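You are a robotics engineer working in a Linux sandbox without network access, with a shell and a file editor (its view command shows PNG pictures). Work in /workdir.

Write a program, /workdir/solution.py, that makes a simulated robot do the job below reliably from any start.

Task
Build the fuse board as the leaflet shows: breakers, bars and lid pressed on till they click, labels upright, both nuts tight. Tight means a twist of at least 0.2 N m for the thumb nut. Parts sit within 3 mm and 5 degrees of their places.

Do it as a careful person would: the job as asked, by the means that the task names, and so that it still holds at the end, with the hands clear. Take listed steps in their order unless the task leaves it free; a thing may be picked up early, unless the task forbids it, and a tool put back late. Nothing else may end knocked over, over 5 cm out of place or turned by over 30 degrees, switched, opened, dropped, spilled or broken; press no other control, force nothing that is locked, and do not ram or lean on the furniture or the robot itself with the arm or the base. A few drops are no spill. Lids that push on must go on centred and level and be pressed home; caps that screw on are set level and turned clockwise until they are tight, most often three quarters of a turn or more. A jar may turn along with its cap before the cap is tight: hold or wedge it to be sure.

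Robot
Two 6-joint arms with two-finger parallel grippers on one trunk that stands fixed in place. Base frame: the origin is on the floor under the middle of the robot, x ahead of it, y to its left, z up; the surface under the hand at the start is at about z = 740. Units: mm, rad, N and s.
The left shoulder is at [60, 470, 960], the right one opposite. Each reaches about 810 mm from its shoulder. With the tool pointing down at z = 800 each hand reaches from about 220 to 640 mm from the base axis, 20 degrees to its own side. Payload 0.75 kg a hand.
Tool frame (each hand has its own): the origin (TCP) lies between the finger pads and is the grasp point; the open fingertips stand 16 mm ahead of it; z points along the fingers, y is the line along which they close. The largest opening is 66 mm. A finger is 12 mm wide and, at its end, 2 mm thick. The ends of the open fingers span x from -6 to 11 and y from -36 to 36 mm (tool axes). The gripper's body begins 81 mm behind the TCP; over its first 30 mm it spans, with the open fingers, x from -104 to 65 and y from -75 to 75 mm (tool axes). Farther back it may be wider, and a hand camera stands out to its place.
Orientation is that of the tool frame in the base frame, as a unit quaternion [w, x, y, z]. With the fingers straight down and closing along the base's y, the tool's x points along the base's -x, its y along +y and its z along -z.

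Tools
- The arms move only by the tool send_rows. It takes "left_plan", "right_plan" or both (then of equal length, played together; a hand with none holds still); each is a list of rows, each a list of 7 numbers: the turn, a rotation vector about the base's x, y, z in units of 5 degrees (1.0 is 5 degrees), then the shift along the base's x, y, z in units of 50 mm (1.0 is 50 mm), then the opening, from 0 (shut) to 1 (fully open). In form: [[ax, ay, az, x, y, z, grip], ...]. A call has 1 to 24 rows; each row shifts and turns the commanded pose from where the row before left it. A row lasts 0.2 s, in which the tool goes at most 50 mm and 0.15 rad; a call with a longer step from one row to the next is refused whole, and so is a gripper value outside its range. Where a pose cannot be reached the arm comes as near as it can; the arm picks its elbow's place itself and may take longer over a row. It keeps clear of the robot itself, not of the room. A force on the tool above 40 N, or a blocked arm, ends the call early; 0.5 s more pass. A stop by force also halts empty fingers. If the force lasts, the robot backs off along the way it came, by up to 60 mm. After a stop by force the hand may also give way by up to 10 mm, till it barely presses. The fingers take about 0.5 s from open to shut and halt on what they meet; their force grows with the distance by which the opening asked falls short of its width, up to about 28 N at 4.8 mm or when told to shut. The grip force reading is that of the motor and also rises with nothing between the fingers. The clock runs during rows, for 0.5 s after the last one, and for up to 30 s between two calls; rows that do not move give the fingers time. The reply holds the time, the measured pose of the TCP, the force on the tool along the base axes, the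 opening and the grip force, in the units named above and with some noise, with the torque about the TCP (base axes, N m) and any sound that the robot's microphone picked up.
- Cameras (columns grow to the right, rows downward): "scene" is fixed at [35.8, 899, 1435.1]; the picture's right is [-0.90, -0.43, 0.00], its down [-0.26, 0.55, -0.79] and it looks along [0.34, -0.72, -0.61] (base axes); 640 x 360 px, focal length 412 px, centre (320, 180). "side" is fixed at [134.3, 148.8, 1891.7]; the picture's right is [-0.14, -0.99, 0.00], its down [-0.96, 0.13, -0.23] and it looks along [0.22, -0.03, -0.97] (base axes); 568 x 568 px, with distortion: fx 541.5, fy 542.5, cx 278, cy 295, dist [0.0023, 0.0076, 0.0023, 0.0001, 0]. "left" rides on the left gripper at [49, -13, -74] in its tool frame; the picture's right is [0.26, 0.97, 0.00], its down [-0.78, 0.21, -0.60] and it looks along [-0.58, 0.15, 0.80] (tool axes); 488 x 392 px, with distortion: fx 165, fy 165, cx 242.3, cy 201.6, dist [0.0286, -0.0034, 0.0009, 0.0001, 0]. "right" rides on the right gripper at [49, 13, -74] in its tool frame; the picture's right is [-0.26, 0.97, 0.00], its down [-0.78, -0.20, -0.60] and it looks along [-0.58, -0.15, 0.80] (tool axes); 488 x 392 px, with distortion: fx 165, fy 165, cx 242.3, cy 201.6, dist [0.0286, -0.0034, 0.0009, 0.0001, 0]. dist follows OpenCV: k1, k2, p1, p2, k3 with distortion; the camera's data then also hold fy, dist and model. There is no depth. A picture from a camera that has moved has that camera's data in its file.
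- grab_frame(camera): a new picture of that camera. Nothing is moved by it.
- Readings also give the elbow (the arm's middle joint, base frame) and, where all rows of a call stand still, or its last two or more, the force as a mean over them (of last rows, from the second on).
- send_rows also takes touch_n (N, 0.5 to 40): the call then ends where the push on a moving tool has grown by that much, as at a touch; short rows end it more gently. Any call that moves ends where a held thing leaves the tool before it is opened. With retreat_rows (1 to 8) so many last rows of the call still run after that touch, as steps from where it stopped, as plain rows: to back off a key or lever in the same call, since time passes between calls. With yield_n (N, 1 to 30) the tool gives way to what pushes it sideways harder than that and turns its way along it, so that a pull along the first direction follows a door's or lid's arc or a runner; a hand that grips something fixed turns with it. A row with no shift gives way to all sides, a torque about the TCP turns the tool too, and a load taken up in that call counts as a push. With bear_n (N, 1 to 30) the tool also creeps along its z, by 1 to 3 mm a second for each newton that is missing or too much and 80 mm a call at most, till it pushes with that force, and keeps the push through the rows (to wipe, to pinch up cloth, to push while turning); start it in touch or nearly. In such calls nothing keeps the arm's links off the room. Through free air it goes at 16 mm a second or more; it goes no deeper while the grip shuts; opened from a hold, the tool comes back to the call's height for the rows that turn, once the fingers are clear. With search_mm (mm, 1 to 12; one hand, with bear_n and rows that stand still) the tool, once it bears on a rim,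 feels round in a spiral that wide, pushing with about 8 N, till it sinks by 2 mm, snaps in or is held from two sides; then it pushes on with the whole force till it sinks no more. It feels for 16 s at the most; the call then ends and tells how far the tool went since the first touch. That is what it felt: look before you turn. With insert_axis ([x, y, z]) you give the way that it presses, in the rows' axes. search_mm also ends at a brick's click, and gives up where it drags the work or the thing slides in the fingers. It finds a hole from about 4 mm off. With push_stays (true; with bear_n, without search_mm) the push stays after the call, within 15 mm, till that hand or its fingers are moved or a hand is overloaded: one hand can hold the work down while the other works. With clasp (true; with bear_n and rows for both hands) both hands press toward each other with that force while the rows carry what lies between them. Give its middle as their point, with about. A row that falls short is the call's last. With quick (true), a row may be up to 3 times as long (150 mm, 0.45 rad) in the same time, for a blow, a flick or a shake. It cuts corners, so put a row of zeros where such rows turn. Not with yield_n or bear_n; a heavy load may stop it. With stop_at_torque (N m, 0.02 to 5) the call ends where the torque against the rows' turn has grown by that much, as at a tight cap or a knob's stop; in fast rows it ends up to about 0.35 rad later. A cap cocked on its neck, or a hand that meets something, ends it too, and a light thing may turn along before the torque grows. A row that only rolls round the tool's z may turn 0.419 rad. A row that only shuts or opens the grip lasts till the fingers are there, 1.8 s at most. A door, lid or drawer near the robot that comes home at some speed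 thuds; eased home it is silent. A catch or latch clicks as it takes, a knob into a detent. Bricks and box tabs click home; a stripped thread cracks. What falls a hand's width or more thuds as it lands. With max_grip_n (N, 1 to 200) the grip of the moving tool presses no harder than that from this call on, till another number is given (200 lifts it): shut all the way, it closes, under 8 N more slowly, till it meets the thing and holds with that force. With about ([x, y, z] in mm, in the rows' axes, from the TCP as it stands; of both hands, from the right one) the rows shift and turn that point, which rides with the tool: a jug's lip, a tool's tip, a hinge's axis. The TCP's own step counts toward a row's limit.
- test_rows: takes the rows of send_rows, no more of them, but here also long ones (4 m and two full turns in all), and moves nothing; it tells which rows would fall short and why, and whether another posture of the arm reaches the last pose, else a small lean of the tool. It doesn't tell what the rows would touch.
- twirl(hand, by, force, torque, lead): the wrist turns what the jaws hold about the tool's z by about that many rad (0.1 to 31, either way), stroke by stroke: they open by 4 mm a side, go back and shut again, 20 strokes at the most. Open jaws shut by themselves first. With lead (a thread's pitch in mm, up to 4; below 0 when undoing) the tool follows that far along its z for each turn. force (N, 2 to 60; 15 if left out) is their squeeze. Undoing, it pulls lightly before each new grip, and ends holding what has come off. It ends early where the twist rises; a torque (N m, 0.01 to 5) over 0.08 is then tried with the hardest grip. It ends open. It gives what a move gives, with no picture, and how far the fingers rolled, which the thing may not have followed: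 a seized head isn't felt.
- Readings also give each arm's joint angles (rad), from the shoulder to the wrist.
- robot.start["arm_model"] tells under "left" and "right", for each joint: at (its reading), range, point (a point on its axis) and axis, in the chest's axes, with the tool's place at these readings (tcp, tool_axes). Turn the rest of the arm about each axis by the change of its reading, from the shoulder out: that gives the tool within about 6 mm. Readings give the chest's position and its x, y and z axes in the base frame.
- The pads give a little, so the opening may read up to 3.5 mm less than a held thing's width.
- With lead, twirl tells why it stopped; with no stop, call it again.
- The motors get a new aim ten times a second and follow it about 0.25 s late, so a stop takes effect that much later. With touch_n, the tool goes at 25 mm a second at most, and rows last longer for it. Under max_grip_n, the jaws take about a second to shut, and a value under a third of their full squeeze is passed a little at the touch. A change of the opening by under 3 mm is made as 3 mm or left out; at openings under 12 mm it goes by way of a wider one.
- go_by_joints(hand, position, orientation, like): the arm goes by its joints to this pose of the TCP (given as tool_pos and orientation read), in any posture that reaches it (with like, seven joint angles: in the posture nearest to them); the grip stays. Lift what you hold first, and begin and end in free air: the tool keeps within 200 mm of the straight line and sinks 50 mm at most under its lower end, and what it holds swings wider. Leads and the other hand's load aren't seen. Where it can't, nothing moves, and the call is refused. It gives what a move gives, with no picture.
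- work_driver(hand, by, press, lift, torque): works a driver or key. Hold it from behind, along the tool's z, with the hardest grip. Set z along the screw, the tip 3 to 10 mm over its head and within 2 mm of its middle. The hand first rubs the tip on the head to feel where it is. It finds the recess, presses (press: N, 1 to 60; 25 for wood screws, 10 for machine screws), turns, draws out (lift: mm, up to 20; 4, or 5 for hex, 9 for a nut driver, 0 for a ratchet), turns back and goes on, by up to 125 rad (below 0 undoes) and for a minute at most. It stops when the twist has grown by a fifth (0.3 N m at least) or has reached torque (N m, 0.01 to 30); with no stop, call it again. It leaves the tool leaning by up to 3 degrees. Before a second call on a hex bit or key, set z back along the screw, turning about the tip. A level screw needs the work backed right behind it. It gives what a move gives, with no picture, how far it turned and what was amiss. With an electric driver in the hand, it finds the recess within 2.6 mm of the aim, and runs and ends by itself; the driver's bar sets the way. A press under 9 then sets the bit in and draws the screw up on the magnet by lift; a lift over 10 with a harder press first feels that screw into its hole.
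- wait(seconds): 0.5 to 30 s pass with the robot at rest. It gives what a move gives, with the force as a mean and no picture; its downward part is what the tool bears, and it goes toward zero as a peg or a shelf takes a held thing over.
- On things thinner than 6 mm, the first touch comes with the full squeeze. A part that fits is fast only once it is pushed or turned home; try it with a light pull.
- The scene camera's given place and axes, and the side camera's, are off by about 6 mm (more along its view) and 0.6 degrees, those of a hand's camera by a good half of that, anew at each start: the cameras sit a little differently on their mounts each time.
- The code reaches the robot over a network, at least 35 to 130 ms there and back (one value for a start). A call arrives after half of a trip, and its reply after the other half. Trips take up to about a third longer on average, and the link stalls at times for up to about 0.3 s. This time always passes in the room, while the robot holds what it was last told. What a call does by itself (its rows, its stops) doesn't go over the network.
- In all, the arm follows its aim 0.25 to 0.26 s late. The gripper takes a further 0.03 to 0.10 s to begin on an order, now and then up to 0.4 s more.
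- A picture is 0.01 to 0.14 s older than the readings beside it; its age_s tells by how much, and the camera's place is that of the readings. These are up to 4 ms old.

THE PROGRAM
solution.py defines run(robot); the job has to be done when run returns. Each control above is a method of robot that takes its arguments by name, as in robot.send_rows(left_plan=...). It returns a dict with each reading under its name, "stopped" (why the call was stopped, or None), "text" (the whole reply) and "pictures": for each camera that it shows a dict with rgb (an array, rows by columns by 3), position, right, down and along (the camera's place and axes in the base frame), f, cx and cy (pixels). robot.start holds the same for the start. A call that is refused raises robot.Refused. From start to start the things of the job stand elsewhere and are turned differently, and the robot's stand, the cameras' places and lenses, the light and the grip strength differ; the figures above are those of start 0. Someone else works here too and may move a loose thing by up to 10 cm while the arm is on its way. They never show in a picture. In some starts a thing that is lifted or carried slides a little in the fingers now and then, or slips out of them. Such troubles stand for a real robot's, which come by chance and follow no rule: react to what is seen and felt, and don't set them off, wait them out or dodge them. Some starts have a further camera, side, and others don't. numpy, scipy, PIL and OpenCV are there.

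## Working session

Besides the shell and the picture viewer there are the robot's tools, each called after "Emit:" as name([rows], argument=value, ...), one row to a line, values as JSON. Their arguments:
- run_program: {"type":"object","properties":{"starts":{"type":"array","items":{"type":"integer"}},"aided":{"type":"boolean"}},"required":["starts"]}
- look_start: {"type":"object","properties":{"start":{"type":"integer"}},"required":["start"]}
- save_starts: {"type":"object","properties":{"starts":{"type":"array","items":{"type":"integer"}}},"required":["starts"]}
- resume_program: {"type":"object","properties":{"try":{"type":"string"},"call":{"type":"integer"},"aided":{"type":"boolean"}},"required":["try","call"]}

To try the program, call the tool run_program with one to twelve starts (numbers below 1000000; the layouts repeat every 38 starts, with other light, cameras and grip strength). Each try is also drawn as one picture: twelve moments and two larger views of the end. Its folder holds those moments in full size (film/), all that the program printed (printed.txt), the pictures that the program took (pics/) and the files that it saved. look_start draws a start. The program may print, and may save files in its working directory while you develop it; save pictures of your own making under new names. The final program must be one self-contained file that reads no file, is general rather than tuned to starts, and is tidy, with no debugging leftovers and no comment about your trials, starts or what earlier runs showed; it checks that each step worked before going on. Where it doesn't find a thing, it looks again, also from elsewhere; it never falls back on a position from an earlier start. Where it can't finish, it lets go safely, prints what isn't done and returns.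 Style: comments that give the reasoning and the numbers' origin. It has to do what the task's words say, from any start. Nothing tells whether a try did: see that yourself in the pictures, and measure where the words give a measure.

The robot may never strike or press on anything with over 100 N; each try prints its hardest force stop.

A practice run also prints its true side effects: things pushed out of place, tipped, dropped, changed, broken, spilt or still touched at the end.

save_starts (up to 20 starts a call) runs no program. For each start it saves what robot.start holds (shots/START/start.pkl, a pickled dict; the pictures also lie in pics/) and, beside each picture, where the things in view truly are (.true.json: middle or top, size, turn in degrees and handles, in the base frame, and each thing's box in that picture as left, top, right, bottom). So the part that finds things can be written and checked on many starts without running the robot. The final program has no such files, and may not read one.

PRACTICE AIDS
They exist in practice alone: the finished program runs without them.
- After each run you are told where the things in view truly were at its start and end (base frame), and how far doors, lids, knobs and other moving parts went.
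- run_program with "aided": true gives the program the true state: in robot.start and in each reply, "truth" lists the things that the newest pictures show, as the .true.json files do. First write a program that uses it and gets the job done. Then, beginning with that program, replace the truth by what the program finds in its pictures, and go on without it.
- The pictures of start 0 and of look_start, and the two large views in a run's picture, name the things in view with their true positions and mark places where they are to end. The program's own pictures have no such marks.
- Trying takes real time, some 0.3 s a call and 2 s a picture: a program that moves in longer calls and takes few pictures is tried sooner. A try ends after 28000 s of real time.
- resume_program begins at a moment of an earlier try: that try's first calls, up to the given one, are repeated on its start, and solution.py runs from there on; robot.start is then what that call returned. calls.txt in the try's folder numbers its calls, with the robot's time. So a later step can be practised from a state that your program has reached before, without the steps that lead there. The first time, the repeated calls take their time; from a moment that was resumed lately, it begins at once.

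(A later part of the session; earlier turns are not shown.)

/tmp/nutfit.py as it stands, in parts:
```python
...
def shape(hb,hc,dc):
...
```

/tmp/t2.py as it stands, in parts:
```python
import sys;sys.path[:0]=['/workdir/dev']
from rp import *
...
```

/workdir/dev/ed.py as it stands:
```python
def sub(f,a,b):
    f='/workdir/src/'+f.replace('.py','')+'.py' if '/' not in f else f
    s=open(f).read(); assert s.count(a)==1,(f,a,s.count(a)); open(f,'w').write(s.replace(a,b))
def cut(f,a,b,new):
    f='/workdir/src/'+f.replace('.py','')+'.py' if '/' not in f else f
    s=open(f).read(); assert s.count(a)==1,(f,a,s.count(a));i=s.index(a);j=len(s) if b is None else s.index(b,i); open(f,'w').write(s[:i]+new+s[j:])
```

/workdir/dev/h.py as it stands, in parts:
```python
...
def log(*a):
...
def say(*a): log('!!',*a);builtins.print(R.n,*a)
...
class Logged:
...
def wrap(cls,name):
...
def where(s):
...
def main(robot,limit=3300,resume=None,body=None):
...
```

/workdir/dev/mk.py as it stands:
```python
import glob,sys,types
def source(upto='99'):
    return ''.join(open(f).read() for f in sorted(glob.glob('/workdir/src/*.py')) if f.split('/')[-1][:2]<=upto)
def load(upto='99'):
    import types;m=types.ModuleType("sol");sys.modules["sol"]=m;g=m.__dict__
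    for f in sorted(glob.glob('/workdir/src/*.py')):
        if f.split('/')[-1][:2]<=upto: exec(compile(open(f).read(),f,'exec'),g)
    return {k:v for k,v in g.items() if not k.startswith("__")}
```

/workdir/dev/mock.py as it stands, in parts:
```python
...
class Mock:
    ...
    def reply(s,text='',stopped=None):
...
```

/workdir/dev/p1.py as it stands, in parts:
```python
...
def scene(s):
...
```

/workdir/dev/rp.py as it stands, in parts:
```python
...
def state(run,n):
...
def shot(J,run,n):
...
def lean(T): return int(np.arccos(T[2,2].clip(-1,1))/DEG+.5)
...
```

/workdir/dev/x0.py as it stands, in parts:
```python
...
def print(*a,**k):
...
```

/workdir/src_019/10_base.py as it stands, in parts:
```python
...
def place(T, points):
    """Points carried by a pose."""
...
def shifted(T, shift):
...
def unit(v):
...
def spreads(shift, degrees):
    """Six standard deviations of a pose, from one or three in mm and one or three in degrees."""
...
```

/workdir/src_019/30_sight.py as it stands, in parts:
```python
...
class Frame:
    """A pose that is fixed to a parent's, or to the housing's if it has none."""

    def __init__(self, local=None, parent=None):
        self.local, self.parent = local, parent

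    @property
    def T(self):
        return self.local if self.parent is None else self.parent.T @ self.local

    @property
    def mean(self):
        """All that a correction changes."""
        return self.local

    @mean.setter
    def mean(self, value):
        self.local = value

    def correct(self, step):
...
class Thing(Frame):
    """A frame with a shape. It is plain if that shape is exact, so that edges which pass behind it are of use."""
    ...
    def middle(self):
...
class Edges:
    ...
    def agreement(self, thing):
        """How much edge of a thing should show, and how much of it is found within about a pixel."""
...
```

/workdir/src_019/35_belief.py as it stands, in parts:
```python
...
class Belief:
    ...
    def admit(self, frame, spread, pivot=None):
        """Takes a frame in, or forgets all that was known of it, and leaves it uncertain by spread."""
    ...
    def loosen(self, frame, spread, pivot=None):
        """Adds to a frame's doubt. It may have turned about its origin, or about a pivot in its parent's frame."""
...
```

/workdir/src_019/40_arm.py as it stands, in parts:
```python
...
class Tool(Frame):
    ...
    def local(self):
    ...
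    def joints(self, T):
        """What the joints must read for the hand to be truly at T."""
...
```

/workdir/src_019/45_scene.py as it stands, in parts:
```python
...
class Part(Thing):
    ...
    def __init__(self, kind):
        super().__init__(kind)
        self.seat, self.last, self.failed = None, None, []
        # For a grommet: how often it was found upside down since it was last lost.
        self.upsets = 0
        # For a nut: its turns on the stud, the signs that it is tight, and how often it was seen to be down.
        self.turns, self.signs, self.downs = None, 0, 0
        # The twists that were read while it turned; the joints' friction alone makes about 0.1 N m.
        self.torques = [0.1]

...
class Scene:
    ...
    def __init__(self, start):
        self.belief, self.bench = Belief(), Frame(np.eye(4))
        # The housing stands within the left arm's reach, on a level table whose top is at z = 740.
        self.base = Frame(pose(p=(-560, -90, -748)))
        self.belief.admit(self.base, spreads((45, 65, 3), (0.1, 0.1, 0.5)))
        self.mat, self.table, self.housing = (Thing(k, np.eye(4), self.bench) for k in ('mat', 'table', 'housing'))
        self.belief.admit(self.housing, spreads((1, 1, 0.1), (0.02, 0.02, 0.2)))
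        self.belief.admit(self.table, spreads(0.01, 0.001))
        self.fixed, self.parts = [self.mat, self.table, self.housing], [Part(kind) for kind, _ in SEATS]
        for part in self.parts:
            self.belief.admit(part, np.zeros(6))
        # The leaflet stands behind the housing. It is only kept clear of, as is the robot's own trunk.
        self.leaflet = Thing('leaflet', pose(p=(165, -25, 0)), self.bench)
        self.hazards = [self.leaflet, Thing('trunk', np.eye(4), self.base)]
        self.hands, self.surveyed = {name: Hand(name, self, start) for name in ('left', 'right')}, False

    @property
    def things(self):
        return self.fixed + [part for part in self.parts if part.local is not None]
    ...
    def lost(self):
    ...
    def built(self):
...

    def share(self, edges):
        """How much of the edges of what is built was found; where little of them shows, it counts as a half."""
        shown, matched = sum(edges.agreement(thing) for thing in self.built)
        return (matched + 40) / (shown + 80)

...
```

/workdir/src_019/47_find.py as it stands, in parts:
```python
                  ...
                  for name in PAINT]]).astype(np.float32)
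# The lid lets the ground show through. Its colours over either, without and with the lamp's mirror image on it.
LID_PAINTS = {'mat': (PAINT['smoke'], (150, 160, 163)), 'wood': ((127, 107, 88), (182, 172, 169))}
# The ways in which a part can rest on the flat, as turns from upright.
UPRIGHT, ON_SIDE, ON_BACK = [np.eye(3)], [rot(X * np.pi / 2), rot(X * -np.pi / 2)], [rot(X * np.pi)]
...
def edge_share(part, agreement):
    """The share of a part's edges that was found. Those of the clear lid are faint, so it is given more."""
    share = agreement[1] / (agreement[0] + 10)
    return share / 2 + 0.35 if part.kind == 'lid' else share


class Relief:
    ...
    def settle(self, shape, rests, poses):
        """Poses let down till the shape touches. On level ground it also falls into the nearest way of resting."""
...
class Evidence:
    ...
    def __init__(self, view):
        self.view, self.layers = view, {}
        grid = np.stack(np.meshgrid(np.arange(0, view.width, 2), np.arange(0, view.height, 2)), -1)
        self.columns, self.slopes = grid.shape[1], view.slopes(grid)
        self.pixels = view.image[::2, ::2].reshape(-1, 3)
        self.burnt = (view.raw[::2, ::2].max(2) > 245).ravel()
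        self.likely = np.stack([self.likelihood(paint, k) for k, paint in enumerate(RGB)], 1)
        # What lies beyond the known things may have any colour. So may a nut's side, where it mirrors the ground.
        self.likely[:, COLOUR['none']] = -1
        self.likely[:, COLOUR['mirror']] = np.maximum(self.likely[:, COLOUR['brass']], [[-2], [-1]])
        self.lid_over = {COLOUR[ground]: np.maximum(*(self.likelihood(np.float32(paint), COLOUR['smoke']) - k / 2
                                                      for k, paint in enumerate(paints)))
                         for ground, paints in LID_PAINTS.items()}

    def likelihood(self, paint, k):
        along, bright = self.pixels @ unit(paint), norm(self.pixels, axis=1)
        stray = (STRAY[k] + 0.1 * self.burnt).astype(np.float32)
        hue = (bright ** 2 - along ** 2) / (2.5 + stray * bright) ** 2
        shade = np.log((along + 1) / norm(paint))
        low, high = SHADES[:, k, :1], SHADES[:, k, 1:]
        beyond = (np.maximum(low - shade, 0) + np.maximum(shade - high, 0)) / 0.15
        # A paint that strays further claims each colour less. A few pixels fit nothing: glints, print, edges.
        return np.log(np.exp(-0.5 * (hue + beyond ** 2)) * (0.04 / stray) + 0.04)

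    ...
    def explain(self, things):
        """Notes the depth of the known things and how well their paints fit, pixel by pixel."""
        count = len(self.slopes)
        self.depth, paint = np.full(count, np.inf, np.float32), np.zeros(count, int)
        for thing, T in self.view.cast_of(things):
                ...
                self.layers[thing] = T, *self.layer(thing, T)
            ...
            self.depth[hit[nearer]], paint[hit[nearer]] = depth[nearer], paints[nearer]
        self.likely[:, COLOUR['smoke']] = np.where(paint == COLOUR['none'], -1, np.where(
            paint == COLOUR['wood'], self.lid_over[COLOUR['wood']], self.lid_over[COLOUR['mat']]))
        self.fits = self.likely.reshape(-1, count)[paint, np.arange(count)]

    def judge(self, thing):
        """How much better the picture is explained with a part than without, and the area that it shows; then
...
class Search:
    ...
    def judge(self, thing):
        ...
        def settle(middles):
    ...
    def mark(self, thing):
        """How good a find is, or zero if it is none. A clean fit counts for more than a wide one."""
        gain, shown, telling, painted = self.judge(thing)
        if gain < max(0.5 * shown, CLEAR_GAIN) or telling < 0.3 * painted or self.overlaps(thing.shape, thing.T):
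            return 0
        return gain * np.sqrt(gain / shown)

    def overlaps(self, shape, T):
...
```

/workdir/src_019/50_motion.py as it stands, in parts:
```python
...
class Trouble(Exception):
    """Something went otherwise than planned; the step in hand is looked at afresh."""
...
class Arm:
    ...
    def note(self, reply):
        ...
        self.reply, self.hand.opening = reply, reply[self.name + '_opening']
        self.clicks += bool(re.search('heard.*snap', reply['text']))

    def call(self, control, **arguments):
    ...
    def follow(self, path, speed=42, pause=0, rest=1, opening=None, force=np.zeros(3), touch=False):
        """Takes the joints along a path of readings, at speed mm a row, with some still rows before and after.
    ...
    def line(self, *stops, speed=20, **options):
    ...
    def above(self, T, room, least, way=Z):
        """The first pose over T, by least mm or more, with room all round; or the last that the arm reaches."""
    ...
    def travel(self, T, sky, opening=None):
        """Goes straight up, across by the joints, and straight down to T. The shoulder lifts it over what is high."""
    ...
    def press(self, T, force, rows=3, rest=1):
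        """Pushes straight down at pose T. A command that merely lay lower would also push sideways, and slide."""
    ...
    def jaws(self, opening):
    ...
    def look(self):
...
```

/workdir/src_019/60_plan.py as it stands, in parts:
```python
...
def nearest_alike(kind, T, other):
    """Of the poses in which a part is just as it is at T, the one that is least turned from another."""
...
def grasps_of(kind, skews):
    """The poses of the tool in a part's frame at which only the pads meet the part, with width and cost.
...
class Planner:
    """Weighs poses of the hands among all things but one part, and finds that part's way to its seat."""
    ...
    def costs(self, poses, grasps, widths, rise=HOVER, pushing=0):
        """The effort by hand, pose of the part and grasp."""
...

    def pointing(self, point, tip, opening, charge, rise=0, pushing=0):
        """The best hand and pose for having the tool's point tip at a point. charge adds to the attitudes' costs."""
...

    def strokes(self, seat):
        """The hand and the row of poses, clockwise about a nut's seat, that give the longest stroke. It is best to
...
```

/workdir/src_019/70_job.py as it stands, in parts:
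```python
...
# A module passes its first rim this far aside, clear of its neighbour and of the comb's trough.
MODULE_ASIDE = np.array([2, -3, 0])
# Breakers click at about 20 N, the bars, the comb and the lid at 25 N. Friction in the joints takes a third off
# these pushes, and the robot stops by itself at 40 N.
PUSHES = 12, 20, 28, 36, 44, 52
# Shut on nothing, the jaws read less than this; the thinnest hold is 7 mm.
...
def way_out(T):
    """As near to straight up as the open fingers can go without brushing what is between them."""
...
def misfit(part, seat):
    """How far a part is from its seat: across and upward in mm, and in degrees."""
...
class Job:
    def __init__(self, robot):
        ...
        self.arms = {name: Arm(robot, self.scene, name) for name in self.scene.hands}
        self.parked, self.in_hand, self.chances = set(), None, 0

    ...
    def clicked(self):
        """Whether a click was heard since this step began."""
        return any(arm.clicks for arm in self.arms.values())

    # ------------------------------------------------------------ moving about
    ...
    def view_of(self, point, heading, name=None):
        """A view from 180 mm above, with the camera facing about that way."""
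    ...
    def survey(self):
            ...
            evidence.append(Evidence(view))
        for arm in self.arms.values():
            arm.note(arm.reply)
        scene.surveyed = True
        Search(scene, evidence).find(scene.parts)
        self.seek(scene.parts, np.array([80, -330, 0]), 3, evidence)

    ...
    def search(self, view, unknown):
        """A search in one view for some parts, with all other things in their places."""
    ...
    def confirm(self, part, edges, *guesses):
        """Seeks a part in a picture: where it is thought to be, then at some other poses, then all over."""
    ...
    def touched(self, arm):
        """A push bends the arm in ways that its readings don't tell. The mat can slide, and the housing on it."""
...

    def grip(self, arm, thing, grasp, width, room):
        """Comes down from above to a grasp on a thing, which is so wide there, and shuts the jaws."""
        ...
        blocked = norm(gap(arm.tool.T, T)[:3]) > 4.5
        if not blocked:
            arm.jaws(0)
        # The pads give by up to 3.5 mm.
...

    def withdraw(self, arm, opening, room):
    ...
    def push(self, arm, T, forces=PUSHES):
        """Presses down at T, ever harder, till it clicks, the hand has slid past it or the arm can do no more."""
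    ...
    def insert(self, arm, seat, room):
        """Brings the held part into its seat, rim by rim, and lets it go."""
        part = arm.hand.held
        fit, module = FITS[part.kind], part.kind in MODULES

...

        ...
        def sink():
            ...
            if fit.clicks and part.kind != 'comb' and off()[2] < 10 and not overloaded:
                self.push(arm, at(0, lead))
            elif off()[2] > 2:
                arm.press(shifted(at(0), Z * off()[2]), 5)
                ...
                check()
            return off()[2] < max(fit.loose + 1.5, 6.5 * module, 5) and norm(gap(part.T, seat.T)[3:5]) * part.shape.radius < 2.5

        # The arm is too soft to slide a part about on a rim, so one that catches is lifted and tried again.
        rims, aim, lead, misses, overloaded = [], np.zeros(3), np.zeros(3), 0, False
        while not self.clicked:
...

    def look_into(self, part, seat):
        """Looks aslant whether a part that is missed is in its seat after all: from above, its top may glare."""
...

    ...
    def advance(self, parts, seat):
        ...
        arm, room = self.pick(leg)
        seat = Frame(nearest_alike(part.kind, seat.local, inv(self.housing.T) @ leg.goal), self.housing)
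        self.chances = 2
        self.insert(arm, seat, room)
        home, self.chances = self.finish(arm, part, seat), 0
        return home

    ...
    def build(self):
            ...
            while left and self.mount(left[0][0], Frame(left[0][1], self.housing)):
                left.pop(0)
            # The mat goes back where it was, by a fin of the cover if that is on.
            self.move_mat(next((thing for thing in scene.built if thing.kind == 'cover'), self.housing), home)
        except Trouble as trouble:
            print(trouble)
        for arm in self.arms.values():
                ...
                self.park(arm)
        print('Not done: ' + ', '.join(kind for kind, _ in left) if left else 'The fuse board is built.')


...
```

```bash
cd /workdir; cat > /tmp/e1.py <<'E'
import sys;sys.path[:0]=['/workdir/dev']
from ed import *
# lid paint
cut('47_find',"# The lid lets the ground show through.","# The ways in which a part can rest",
"""# The lid lets this share of what is under it show through. It adds a grey, which is brighter in the lamp's glare.
LID_CLEAR, LID_GREYS = 0.42, np.float32([(48, 47, 44), (110, 112, 124)])
""")
cut('47_find',"        self.lid_over = ","\n    def likelihood","")
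sub('47_find',"along, bright = self.pixels @ unit(paint), norm","along, bright = dot(self.pixels, unit(paint)), norm")
sub('47_find',"np.log((along + 1) / norm(paint))","np.log((along + 1) / norm(paint, axis=-1))")
cut('47_find',"        self.likely[:, COLOUR['smoke']] = np.where(","        self.fits = ",
"""        through = LID_CLEAR * RGB[paint % len(RGB)]
        plain, glaring = (self.likelihood(through + grey, COLOUR['smoke']) for grey in LID_GREYS)
        self.likely[:, COLOUR['smoke']] = np.where(paint == COLOUR['none'], -1, np.maximum(plain, glaring - 0.5))
""")
sub('47_find',"return share / 2 + 0.35 if","return 0.75 * share + 0.2 if")
sub('47_find',"""        gain, shown, telling, painted = self.judge(thing)
        if gain <""","""        gain, shown, telling, painted = self.judge(thing)
        # Behind the mat, the leaflet's grey foot passes for the lid.
        if thing.kind == 'lid' and thing.middle[0] > MAT[0][1]:
            return 0
        if gain <""")
# lid seating
sub('70_job',"""                self.push(arm, at(0, lead))
""","""                # The lid clicks at once when it is over the window's rim; on top of that, no push helps.
                self.push(arm, at(0, lead), PUSHES[:3] if lid else PUSHES)
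""")
sub('70_job',"fit, module = FITS[part.kind], part.kind in MODULES","fit, module, lid = FITS[part.kind], part.kind in MODULES, part.kind == 'lid'")
cut('70_job',"            return off()[2] < max(fit.loose + 1.5","\n        # The arm is too soft","""            highest = 3.2 + 0.3 * misses if lid else 6.5 if module else max(fit.loose + 1.5, 5)
            return off()[2] < highest and norm(gap(part.T, seat.T)[3:5]) * part.shape.radius < 2.5
""")
# sounds
sub('50_motion',"""        self.clicks += bool(re.search('heard.*snap', reply['text']))
""","""        # A catch snaps as it takes, and pops as it lets go.
        snap, pop = (bool(re.search('heard.*' + sound, reply['text'])) for sound in ('snap', 'pop'))
        self.clicks += snap
        self.scene.caught += snap - pop
""")
sub('45_scene',"""for name in ('left', 'right')}, False
""","""for name in ('left', 'right')}, False
        # How many catches hold, by what has been heard.
        self.caught = 0
""")
sub('45_scene',"""    def share(self, edges):""","""    @property
    def popped(self):
        \"\"\"How many of the parts that have clicked in are out of their catches again.\"\"\"
        return max(sum(FITS[part.kind].clicks for part in self.parts if part.seat) - self.caught, 0)

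    def share(self, edges):""")
sub('70_job',"self.parked, self.in_hand, self.chances = set(), None, 0","self.parked, self.in_hand, self.chances, self.listening = set(), None, 0, False")
sub('70_job',"""        \"\"\"Whether a click was heard since this step began.\"\"\"
        return any(arm.clicks for arm in self.arms.values())
""","""        \"\"\"Whether the click that is listened for has been heard.\"\"\"
        return self.listening and any(arm.clicks for arm in self.arms.values())

    def listen(self, listening):
        self.listening = listening
        for arm in self.arms.values():
            arm.clicks = 0
""")
sub('70_job',"""        for arm in self.arms.values():
            arm.clicks = 0
        for _ in range(16):
            try:
                parts""","""        self.listen(FITS[kind].clicks)
        for _ in range(16):
            try:
                parts""")
sub('70_job',"def grip(self, arm, thing, grasp, width, room):","def grip(self, arm, thing, grasp, width, room, shut=0):")
sub('70_job',"""        if not blocked:
            arm.jaws(0)""","""        if not blocked:
            arm.jaws(shut)""")
sub('70_job',"""    def look_into(self""","""    def shove(self, module, aim=0):
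        \"\"\"Slides a module along the rail to its place, and presses it there if it hasn't clicked by then.\"\"\"
        planner = Planner(self.scene, module)
        name, grasp, width = planner.nose_hold()
        arm = self.use(name)
        arm.travel(arm.above(module.T @ grasp, planner.room, 25, way_out(module.T @ grasp)), self.sky, OPEN)
        self.look(arm)
        # Should the jaws miss the nose, they stop short of the lever.
        self.grip(arm, module, grasp, width, planner.room, width - 9)
        self.listen(True)
        try:
            way = Y * (aim + (module.seat.T - module.T)[1, 3])
            T = shifted(arm.tool.T, way)
            arm.line(T, speed=2, force=3 * unit(way), touch=True)
            self.push(arm, T, PUSHES[:3])
            arm.press(arm.tool.T, 0, rows=2, rest=0)
        finally:
            self.withdraw(arm, width + PLAY + 1, planner.room)

    def realign(self):
        \"\"\"A module that is shoved 2 mm along the rail pops out of its catch. Those that are furthest off are
        slid back, one by one, till it is heard to snap in again.\"\"\"
        modules = [part for part in self.scene.built if part.kind in MODULES]
        for k in range(4):
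            if not (self.scene.popped and modules):
                break
            try:
                for module in modules:
                    self.belief.loosen(module, spreads((0, 1, 0), 0))
                self.look(self.view_of(place(self.housing.T, Z * NOSE_TOP), np.pi * k))
                module = max(modules, key=lambda part: abs((part.T - part.seat.T)[1, 3]) - part.shoves)
                module.shoves += 1
                self.shove(module)
            except Trouble as trouble:
                print(f'rail: {trouble}')
        self.listen(False)

    def look_into(self""")
sub('45_scene',"""        # For a grommet: how often it was found upside down since it was last lost.
        self.upsets = 0
""","""        # How often a grommet was found upside down since it was last lost, and how often a module was slid back.
        self.upsets, self.shoves = 0, 0
""")
sub('70_job',"""                left.pop(0)
""","""                left.pop(0)
                if left:
                    self.realign()
            self.listen(False)
""")
sub('70_job',"""        print('Not done: ' + ', '.join(kind for kind, _ in left) if left else 'The fuse board is built.')""",
"""        faults = [kind for kind, _ in left] + ['a part has popped out of its catch'] * scene.popped
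        print('Not done: ' + ', '.join(faults) if faults else 'The fuse board is built.')""")
sub('70_job',"""        seat = Frame(nearest_alike(part.kind, seat.local, inv(self.housing.T) @ leg.goal), self.housing)
        self.chances = 2
        self.insert(arm, seat, room)
""","""        seat = Frame(nearest_alike(part.kind, seat.local, inv(self.housing.T) @ leg.goal), self.housing)
        self.chances = 2
        self.insert(arm, Frame(shifted(seat.local, MODULE_SHY * (part.kind in MODULES)), self.housing), room)
""")
sub('70_job',"""MODULE_ASIDE = np.array([2, -3, 0])
""","""MODULE_ASIDE = np.array([2, -3, 0])
# And it is seated a little shy of its neighbour, which it would else shove along the rail.
MODULE_SHY = np.array([0, -0.5, 0])
""")
sub('60_plan',"""    def pointing(self""","""    def nose_hold(self):
        \"\"\"The hand, grasp and width for a module on the rail. The cover leaves only the top 3 mm of its nose free.\"\"\"
        grasps, widths, charges = grasps_of(self.part.kind, ())
        free = 3 if any(thing.kind == 'cover' for thing in self.scene.built) else 12
        lowest = place(grasps, FINGERTIP)[:, 2] - 5 * np.abs(grasps[:, 2, 0])
        grasps = shifted(grasps, np.outer(NOSE_TOP - free - lowest, Z))
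        total = np.where(np.abs(grasps[:, 0, 1]) > 0.99, self.costs(self.part.T, grasps, widths, 25) + charges, np.inf)
        if not np.isfinite(total).any():
            raise Trouble(f'no hand reaches the {self.part.kind}')
        h, g = np.unravel_index(total.argmin(), total.shape)
        return self.names[h], grasps[g], widths[g]

    def pointing(self""")
E
./py /tmp/e1.py; cat > /tmp/t8.py <<'E'
import sys;sys.path[:0]=['/workdir/dev']
from rp import *
for run,ns in (('019_start208',(762,764)),('019_start215',(827,829))):
    J=state(run,ns[0]);S=J.scene;lid=[p for p in S.parts if p.kind=='lid'][0];seat=Frame(SEATS[-1][1],S.housing)
    lid.local=shifted(seat.T,Z*2.5);J.belief.admit(lid,spreads(1.5,3));J.in_hand=lid
    for n in ns:
        e=shot(J,run,n);se=J.search(e.view,[lid])
        print(run,n,e.agreement(lid),se.judge(lid).round(),[int(se.judge(Thing('lid',lid.T@s))[0]) for s in LOOK_ALIKES['lid']])
        J.confirm(lid,e,shifted(seat.T,Z*2));print('  ',None if lid.local is None else misfit(lid,seat))
    for p in S.parts:
        if p.kind in MODULES:
            try: n,g,w=Planner(S,p).nose_hold();print(p.kind,n,180-lean(p.T@g),w,place(g,PADS),end='; ')
            except Trouble as t: print(t)
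    print()
E
./py /tmp/t8.py; (./py /tmp/t2.py 200 201 202 203 & ./py /tmp/t2.py 204 205 206 207; wait)
```

```text
Traceback (most recent call last):
  File "/tmp/t8.py", line 7, in <module>
    e=shot(J,run,n);se=J.search(e.view,[lid])
  File "/workdir/dev/rp.py", line 16, in shot
    a=J.arms[name];a.note({**L[k][3],'text':''});p=dict(L[n][4]['pic']);p['rgb']=cv2.imdecode(p['rgb'],1)
                   ~~~~~~^^^^^^^^^^^^^^^^^^^^^^^
  File "/workdir/src/50_motion.py", line 49, in note
    self.scene.caught += snap - pop
    ^^^^^^^^^^^^^^^^^
AttributeError: 'Scene' object has no attribute 'caught'
Traceback (most recent call last):
  File "/tmp/t2.py", line 12, in <module>
    v=shot(J,run,n).view;v.freeze();ev.append(Evidence(v))
      ~~~~^^^^^^^^^
  File "/workdir/dev/rp.py", line 16, in shot
    a=J.arms[name];a.note({**L[k][3],'text':''});p=dict(L[n][4]['pic']);p['rgb']=cv2.imdecode(p['rgb'],1)
                   ~~~~~~^^^^^^^^^^^^^^^^^^^^^^^
  File "/workdir/src/50_motion.py", line 49, in note
    self.scene.caught += snap - pop
    ^^^^^^^^^^^^^^^^^
AttributeError: 'Scene' object has no attribute 'caught'
Traceback (most recent call last):
  File "/tmp/t2.py", line 12, in <module>
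    v=shot(J,run,n).view;v.freeze();ev.append(Evidence(v))
      ~~~~^^^^^^^^^
  File "/workdir/dev/rp.py", line 16, in shot
    a=J.arms[name];a.note({**L[k][3],'text':''});p=dict(L[n][4]['pic']);p['rgb']=cv2.imdecode(p['rgb'],1)
                   ~~~~~~^^^^^^^^^^^^^^^^^^^^^^^
  File "/workdir/src/50_motion.py", line 49, in note
    self.scene.caught += snap - pop
    ^^^^^^^^^^^^^^^^^
AttributeError: 'Scene' object has no attribute 'caught'
```

```bash
cd /workdir; sed -i "s/^LOG={}/LOG={};Scene.caught=0;Job.listening=False;Part.shoves=0/" dev/rp.py; ./py /tmp/t8.py; (./py /tmp/t2.py 200 201 202 203 & ./py /tmp/t2.py 204 205 206 207; wait)
```

```text
019_start208 762 [120.4 103.1] [6565. 6930. 6565. 6930.] [5866, 6152]
   (np.float64(1.4078140202597635), np.float64(2.5274181305586154), np.float64(0.3942102707639485))
019_start208 764 [102.7  70.1] [3629. 4032. 3629. 4032.] [3566, 3298]
   (np.float64(1.702322411080214), np.float64(2.532699231114279), np.float64(0.95703779330105))
no hand reaches the main
no hand reaches the trip
no hand reaches the orange
no hand reaches the blue
no hand reaches the blue
no hand reaches the green
no hand reaches the green
no hand reaches the blank

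019_start215 827 [120.4 102.2] [7689. 7004. 7689. 7004.] [6919, 7213]
   (np.float64(1.0585831222593964), np.float64(2.359858943667632), np.float64(0.3852811058718022))
019_start215 829 [132.3  52.9] [5916. 4926. 5916. 4926.] [5409, 5681]
   (np.float64(2.906749814345312), np.float64(-2.841004175705976), np.float64(3.3410856303349696))
no hand reaches the main
no hand reaches the trip
no hand reaches the orange
no hand reaches the blue
no hand reaches the blue
no hand reaches the green
no hand reaches the green
no hand reaches the blank

018_start200 14s ['lid [-184.2  390.9   12.9] t0 off 1']
018_start204 18s ['grommet [-245.7  104.6    3.2] t0 off 5', 'lid [-214.7  392.2    6.2] t9 off 5']
018_start201 14s ['lid [-167.2  345.9   11.8] t0 off 13']
018_start205 15s ['comb [-261.9   -2.9   -3.4] t54 off 11', 'lid [-167.   320.4   12. ] t0 off 3']
018_start202 16s ['main [ 133.8 -410.    15.8] t94 off 5', 'sleeve [-181.2 -221.2   19.6] t0 off 3', 'lid [-167.4  320.2   11.9] t0 off 1']
018_start206 16s ['sleeve LOST', 'lid [-167.   319.9   12. ] t0 off 0']
018_start203 16s ['grommet [ 95.1 176.9  11. ] t0 off 9', 'lid [-216.2  385.1   13.1] t1 off 1']
018_start207 14s ['nut [ -15.1 -428.8    0.7] t0 off 5', 'lid [-235.3  181.    11.7] t13 off 58']
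12.97343897819519 left True 134
```

```bash
cd /workdir; cat > /tmp/t9.py <<'E'
import sys;sys.path[:0]=['/workdir/dev']
from rp import *
for run,n in (('019_start208',731),('019_start215',779),('019_start212',597),('019_start212',542),('019_start212',512),('018_start202',582)):
    J=state(run,n);S=J.scene
    for p in S.parts:
        if p.kind in MODULES:
            try: n,g,w=Planner(S,p).nose_hold();print(p.kind,n,180-lean(p.T@g),place(g,PADS),end='; ')
            except Trouble as t: print(t,end='; ')
    print()
E
./py /tmp/t9.py
```

```text
main left 8 [ 0.   0.  70.6]; trip left 9 [ 0.   0.  70.6]; orange left 24 [ 0.   0.  71.3]; blue left 23 [ 0.   0.  71.3]; blue left 24 [ 0.   0.  71.3]; green left 23 [ 0.   0.  71.3]; green left 24 [ 0.   0.  71.3]; blank right 44 [ 0.   0.  71.5]; 
main left 8 [ 0.   0.  70.6]; trip left 8 [ 0.   0.  70.6]; orange left 22 [ 0.   0.  71.3]; blue left 30 [ 0.   0.  71.5]; blue left 17 [ 0.  0. 71.]; green left 23 [ 0.   0.  71.3]; green left 17 [ 0.  0. 71.]; blank left 31 [ 0.  -3.  71.5]; 
main left 7 [ 0.   0.  70.6]; trip left 10 [ 0.   0.  70.6]; orange left 23 [ 0.   0.  71.3]; blue left 23 [ 0.   0.  71.3]; blue left 23 [ 0.   0.  71.3]; green left 24 [ 0.   0.  71.3]; green left 31 [ 0.   0.  71.5]; blank left 31 [ 0.  -3.  71.5]; 
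main left 7 [ 0.   0.  61.6]; trip left 6 [ 0.   0.  61.6]; orange left 1 [ 0.  0. 61.]; blue left 15 [ 0.  0. 62.]; blue left 16 [ 0.  0. 62.]; green left 23 [ 0.   0.  62.3]; green left 24 [ 0.   0.  62.3]; blank right 44 [ 0.  -3.  62.5]; 
main left 7 [ 0.   0.  61.6]; trip left 2 [ 0.  0. 61.]; orange left 16 [ 0.  0. 62.]; blue left 16 [ 0.  0. 62.]; blue left 16 [ 0.  0. 62.]; green left 15 [ 0.  0. 62.]; green left 23 [ 0.   0.  62.3]; blank left 23 [ 0.  -3.  62.3]; 
main left 8 [ 0.   0.  70.6]; trip left 8 [ 0.   0.  70.6]; orange left 23 [ 0.   0.  71.3]; blue left 22 [ 0.   0.  71.3]; blue left 23 [ 0.   0.  71.3]; green left 30 [ 0.   0.  71.5]; green left 22 [ 0.   0.  71.3]; blank right 37 [ 0.   0.  71.5]; 
```

```bash
cd /workdir; cat > dev/x1.py <<'E'
import h
from h import *
EXTRA={}
_ga=h.Logged.__getattr__
def ga(s,name):
    f=_ga(s,name)
    return (lambda **kw:f(**kw,**EXTRA)) if name=='send_rows' else f
h.Logged.__getattr__=ga
def measure(J,p,tag):
    J.belief.loosen(p,spreads((0.3,2,0.2),(1.5,0,0.5)))
    J.look(J.view_of(place(J.housing.T,Z*NOSE_TOP),0))
    say('ROW',tag,p.kind,'mid %.1f top %.1f roll %.1f'%(place(p.local,p.shape.middle)[1]-p.seat.local[1,3],place(p.local,Z*60)[1]-p.seat.local[1,3],gap(p.seat.local,p.local)[3]/DEG),'popped',J.scene.popped)
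@wrap(Job,'shove')
def _(old,s,m,aim=0):
    log(' shove',m.kind,aim,(m.T-m.seat.T)[:3,3]);old(s,m,aim)
@wrap(Job,'mount')
def _(old,s,kind,seat):
    r=old(s,kind,seat)
    if kind in('orange','blank','cover') and r:
        p=next(p for p in s.scene.parts if p.kind==('orange' if kind=='cover' else kind))
        try:
            measure(s,p,'start')
            for aim in {'orange':(3,-3),'blank':(3,),'cover':(3,)}[kind]:
                for k in range(2):
                    try: s.shove(p,aim*(1+k/2))
                    except Trouble as t: say('shove',t)
                    measure(s,p,'shoved %d'%aim)
                    if s.scene.popped: break
                for q in s.scene.parts: q.shoves=0
                if s.scene.popped: s.realign()
                else: s.shove(p,0)
                measure(s,p,'back')
        except Trouble as t: say('exp',t)
    return r
@wrap(Job,'screw')
def _(old,s,nut,seat):
    r=old(s,nut,seat)
    if r:
      try:
        planner=Planner(s.scene,nut);name,poses=planner.strokes(seat.T);arm=s.use(name);level=0.25;step=0.1
        for k in range(3):
            P=poses[len(poses)//3:][:7]
            arm.travel(arm.above(P[0],planner.room,25),s.sky,NUT_OPENING)
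            if k==0: s.touched(arm);s.look(arm)
            arm.line(shifted(P[0],Z*15),speed=12);arm.settle(P[0]);arm.jaws(0);t0=arm.twist
            EXTRA['stop_at_torque']=level;fired=False
            try: arm.follow(arm.tool.joints(P[1:6]),44 if P[0,2,2]<-0.99 else 34,0,opening=0,force=-Z*2.5,touch=True)
            except Trouble as t: fired='torque' in str(t) or str(t)
            EXTRA.clear()
            say('TORQUE lean',lean(P[0]),'level %.2f'%level,fired,'Mz %.2f > %.2f'%(t0,arm.twist),'free %.2f'%np.median(nut.torques))
            level+=step if fired else -step/1.5;step/=2
            s.withdraw(arm,NUT_OPENING,planner.room)
      except Trouble as t: EXTRA.clear();say('exp',t)
    return r
h.ONLY={'orange','blank','cover','nut','lid'}
E
cat > solution.py <<'E'
import sys;sys.path[:0]=['/workdir/dev']
import h,x1
def run(robot): h.main(robot,2100)
E
./py -c "import sys;sys.path[:0]=['/workdir/dev'];import h,x1;print(x1.measure,x1.Job,x1.say)"; sed -n 1,70p dev/mock.py | cut -c1-220; cat dev/mk.py
```

```text
<function measure at 0x7fd30b770720> <class 'sol.Job'> <function say at 0x7fd30b79a160>
"kinematic mock: python mock.py layout [faults]"
import sys,os;sys.path.insert(0,'/workdir/dev')
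from h import *
import h,lib0
class Mock:
    class Refused(Exception): pass
    def __init__(s,n,faults):
        s.S=Scene(lib0.load(n));F=pickle.load(open(f'/workdir/dev/found{n}.pkl','rb'));s.S.base.local=F[-1][1];s.faults=faults;s.rng=np.random.default_rng(n)
        for p,(k,T) in zip(s.S.parts,F): p.local,p.parent=T,s.S.bench;p.home=False;p.turn=0
        st=lib0.load(n);s.cam=st['pictures'];s.t=0;s.haul=None;s.arm={};s.drawn={k:hd.mount.local for k,hd in s.S.hands.items()}
        for k,hd in s.S.hands.items():
            a=s.arm[k]=Arm(type('r',(),{'start':st}),s.S,k);a.tool.offset=s.rng.normal(0,.015,6)
        s.start={**s.reply(),'pictures':{k:s.pic(k) for k in s.arm}}
    def reply(s,text='',stopped=None):
        r=dict(t=s.t,text=text,stopped=stopped)
        for k,a in s.arm.items(): T=a.tool.chain(a.tool.q)[0];r.update({k+'_tool_pos':T[:3,3],k+'_orientation':np.roll(Rotation.from_matrix(T[:3,:3]).as_quat(),1),k+'_joint angles':np.insert(a.tool.q,2,0),k+'_opening':a.
        return r
    def pic(s,k):
        hd=s.arm[k].hand;p=dict(s.cam[k]);C=hd.tool.chain(hd.tool.q)[0]@s.drawn[k]
        p.update(position=C[:3,3],right=C[:3,0],down=C[:3,1],along=C[:3,2]);v=View(p,hd.mount,np.ones(3),hd.fingers())
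        p['rgb']=(cv2.GaussianBlur(v.render(s.S.things,1)[3].astype(np.float32),(0,0),.6)+s.rng.normal(0,1,(392,488,3))).clip(0,255).astype(np.uint8);return p
    def grab_frame(s,camera): return {**s.reply(),'pictures':{camera:s.pic(camera)}}
    def go_by_joints(s,hand,position,orientation,like):
        a=s.arm[hand];a.aim=np.delete(like,2);s.step(a);return s.reply()
    def seat_of(s,p):
        for k,T in SEATS:
            if k==p.kind and norm((p.middle-place(T,p.shape.middle))[:2])<(8 if k=='nut' else 3): return T
    def step(s,a):
        c=a.aim-a.sag(a.tool.q);before=a.tool.T;a.tool.q=np.clip(a.tool.q,c-FRICTION,c+FRICTION);p=a.hand.held;pen=0
        if s.haul is not None: a.tool.q=a.tool.joints(shifted(a.tool.T,Z*(s.haul-place(a.tool.T,PADS))[2]));return
        if p is None and a.hand.opening<3:
            for o in s.S.loose:
                if s.seat_of(o) is not None and norm((o.middle-place(a.tool.T,FINGERTIP))[:2])<12: p=o;pen=place(o.T,(0,0,NOSE_TOP if o.kind in MODULES else 2*o.shape.middle[2]))[2]-place(a.tool.T,FINGERTIP)[2]
        elif p:
            T=s.seat_of(p);low=place(p.T,p.shape.hull)[:,2].min()
            floor=-8 if T is None else T[2,3]+(max(7.7-1.2*p.turn/6.28,0) if p.kind=='nut' else 3*(FITS[p.kind].clicks and not p.home))
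            pen=floor-low
            if T is None and low<0 and place(before@p.local,p.shape.hull)[:,2].min()>-1: pen=-low
            if T is not None and p.kind=='nut' and pen>-1: p.turn-=gap(before,a.tool.T)[5]
            p.turn=min(p.turn,6.2*6.28)
        if pen>0:
            T=shifted(a.tool.T,Z*pen)
            if getattr(s,'touch',0) or pen>3:
                T=pose(T[:3,:3],np.r_[place(before,PADS)[:2]-(T[:3,:3]@PADS)[:2],T[2,3]]) if p.kind=='nut' else before
            a.tool.q=a.tool.joints(T)
            if pen>12 and FITS[p.kind].clicks and not p.home and s.seat_of(p) is not None: p.home=True;s.text='heard: snap';a.tool.q=a.tool.joints(shifted(a.tool.T,-Z*3))
        s.touch=pen>0
    def drop(s,a,wild=False):
        p=a.hand.held;T=s.seat_of(p);p.local,p.parent,a.hand.held=p.T,s.S.bench,None
        if wild: p.local=pose(rot(s.rng.normal(size=3)),(-170,s.rng.uniform(-300,300),20));T=None
        if T is None or p.T[2,3]>T[2,3]+12: p.local=Relief(s.S.fixed).settle(p.shape,RESTS[p.kind]+MISHAPS[p.kind]+SET_DOWN.get(p.kind,[])+(ON_BACK+ON_SIDE if p.kind in('grommet','nut','sleeve') else []),p.T[None])[0]
        else: p.local=pose(rot(Z*gap(np.eye(4),p.T)[5]),np.r_[T[:2,3],p.T[2,3] if p.kind=='nut' else T[2,3]])
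    def send_rows(s,left_plan=None,right_plan=None,**k):
        a=s.arm['left' if left_plan else 'right'];s.text,s.stop='',None;rows=np.array(left_plan or right_plan)
        assert len(rows)<25 and norm(rows[:,3:6],axis=1).max()<=1 and norm(rows[:,:3],axis=1).max()*5*DEG<=(.45 if k.get('quick') else .15) and 0<=rows[:,6].min()<=rows[:,6].max()<=1
        for r in rows:
            a.aim=a.tool.solve(nudged(a.tool.chain(a.aim)[0],np.r_[r[3:6]*50,r[:3]*5*DEG]));s.step(a);s.t+=.2;want=r[6]*66
            if a.hand.held and want>a.hand.opening: s.drop(a)
            if not a.hand.held and want<a.hand.opening:
                for p in s.S.loose:
                    ys=np.arange(-a.hand.opening/2,a.hand.opening/2,.2);hit=ys[p.shape.outside(place(inv(p.T)@a.tool.T,PADS+np.outer(ys,Y)+X))<1.2]
                    if len(hit) and np.ptp(hit)>want+2.4: a.hand.held,a.hand.opening=p,np.ptp(hit)-2.4;p.local,p.parent=shifted(inv(a.tool.T)@p.T,-Y*(hit[0]+hit[-1])/2),a.tool
            P=place(a.tool.T,PADS);fin=abs(P[0]+FIN_X)<4 and abs(P[1])<30 and 55<P[2]<80 and h.J.in_hand is not None and h.J.in_hand.kind=='lid';trough=abs(P[0]-TROUGH_X)<4 and abs(P[1])<60 and P[2]<35
            if want==0 and s.haul is None and (trough or fin) and (a.hand.held is None or fin):
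                if a.hand.held: p=a.hand.held;p.local,p.parent,a.hand.held=p.T,s.S.bench,None
                s.haul=P;a.hand.opening=16 if trough else 8
            if want>0: s.haul=None
            if s.haul is not None:
                d=(P-s.haul)*(1,1,0);L=s.S.beside_mat+[s.S.table,s.S.base]
                for t in L: t.local=shifted(t.local,-d)
import glob,sys,types
def source(upto='99'):
    return ''.join(open(f).read() for f in sorted(glob.glob('/workdir/src/*.py')) if f.split('/')[-1][:2]<=upto)
def load(upto='99'):
    import types;m=types.ModuleType("sol");sys.modules["sol"]=m;g=m.__dict__
    for f in sorted(glob.glob('/workdir/src/*.py')):
        if f.split('/')[-1][:2]<=upto: exec(compile(open(f).read(),f,'exec'),g)
    return {k:v for k,v in g.items() if not k.startswith("__")}
```

```bash
cd /workdir/dev; tail -12 mock.py | cut -c1-250; sed 's/^import h,lib0/import h,lib0,x1/' mock.py > mock2.py; time ONLY="orange" timeout 200 ../py mock2.py 0 0 100 | tail -20
```

```text
                for t in L: t.local=shifted(t.local,-d)
            elif not a.hand.held: a.hand.opening=want
            if s.faults and a.hand.held and norm(r[3:6])>.5 and s.rng.random()<.012*s.faults: s.drop(a,True);s.stop='the held thing left the tool'
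            if s.faults and not a.hand.held and norm(r[3:6])>.5 and s.rng.random()<.006*s.faults and h.J.in_hand and h.J.in_hand.local is not None:
                p=min(s.S.loose,key=lambda p:norm(p.middle-h.J.in_hand.middle));T=shifted(p.T,np.r_[s.rng.normal(0,30,2),0])
                if Room([t for t in s.S.things if t is not p]).headroom(place(T,p.shape.skin)*(1,1,0),0,5)==0: p.local=T;log('MOCK moved',p.kind,p.middle)
            if s.stop: a.aim=a.tool.q+a.sag(a.tool.q);break
        return s.reply(s.text,s.stop)
if __name__=='__main__':
    n=int(sys.argv[1]);d=f'/tmp/mock{n}';os.system(f'rm -rf {d}');os.makedirs(d);os.chdir(d)
    h.MOST[0]=5;h.ONLY.update(os.environ.get('ONLY','').split())
    main(Mock(n,float(sys.argv[2]) if len(sys.argv)>2 else 0),int(sys.argv[3]) if len(sys.argv)>3 else 550)
498 TORQUE lean 30 level 0.25 False Mz 0.00 > 0.30 free 0.00
505 TORQUE lean 30 level 0.18 False Mz 0.30 > 0.30 free 0.00
512 TORQUE lean 30 level 0.15 False Mz 0.30 > 0.30 free 0.00
514 The nut is down after 7.0 turns, twisted by 0.30 N m.
534 ent[:, None] * k) for k in (-1.2, 0, 1.2)) / 3
              ~~~^^^^^^^^^^^^^^^^^^^^^^^^^^^^^^^^^^^^^^^^^^^^^^^^^^^^^^^^^^^^^^^^
  File "/workdir/src/30_sight.py", line 239, in <genexpr>
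    profile = sum(view.read(line + tangent[:, None] * k) for k in (-1.2, 0, 1.2)) / 3
                  ~~~~~~~~~^^^^^^^^^^^^^^^^^^^^^^^^^^^^^
  File "/workdir/src/30_sight.py", line 106, in read
    return cv2.remap(self.image if image is None else image, pixels.astype(np.float32), None,
           ~~~~~~~~~^^^^^^^^^^^^^^^^^^^^^^^^^^^^^^^^^^^^^^^^^^^^^^^^^^^^^^^^^^^^^^^^^^^^^^^^^
                     cv2.INTER_LINEAR, borderMode=cv2.BORDER_REPLICATE)
                     ^^^^^^^^^^^^^^^^^^^^^^^^^^^^^^^^^^^^^^^^^^^^^^^^^^
  File "/workdir/dev/h.py", line 141, in alarm
    def alarm(*a): raise KeyboardInterrupt('watchdog')
                   ^^^^^^^^^^^^^^^^^^^^^^^^^^^^^^^^^^^
KeyboardInterrupt: watchdog

534 end t 593 wall 101 wait 50 pics 80
real	1m41.192s
user	1m34.175s
sys	0m3.420s
```

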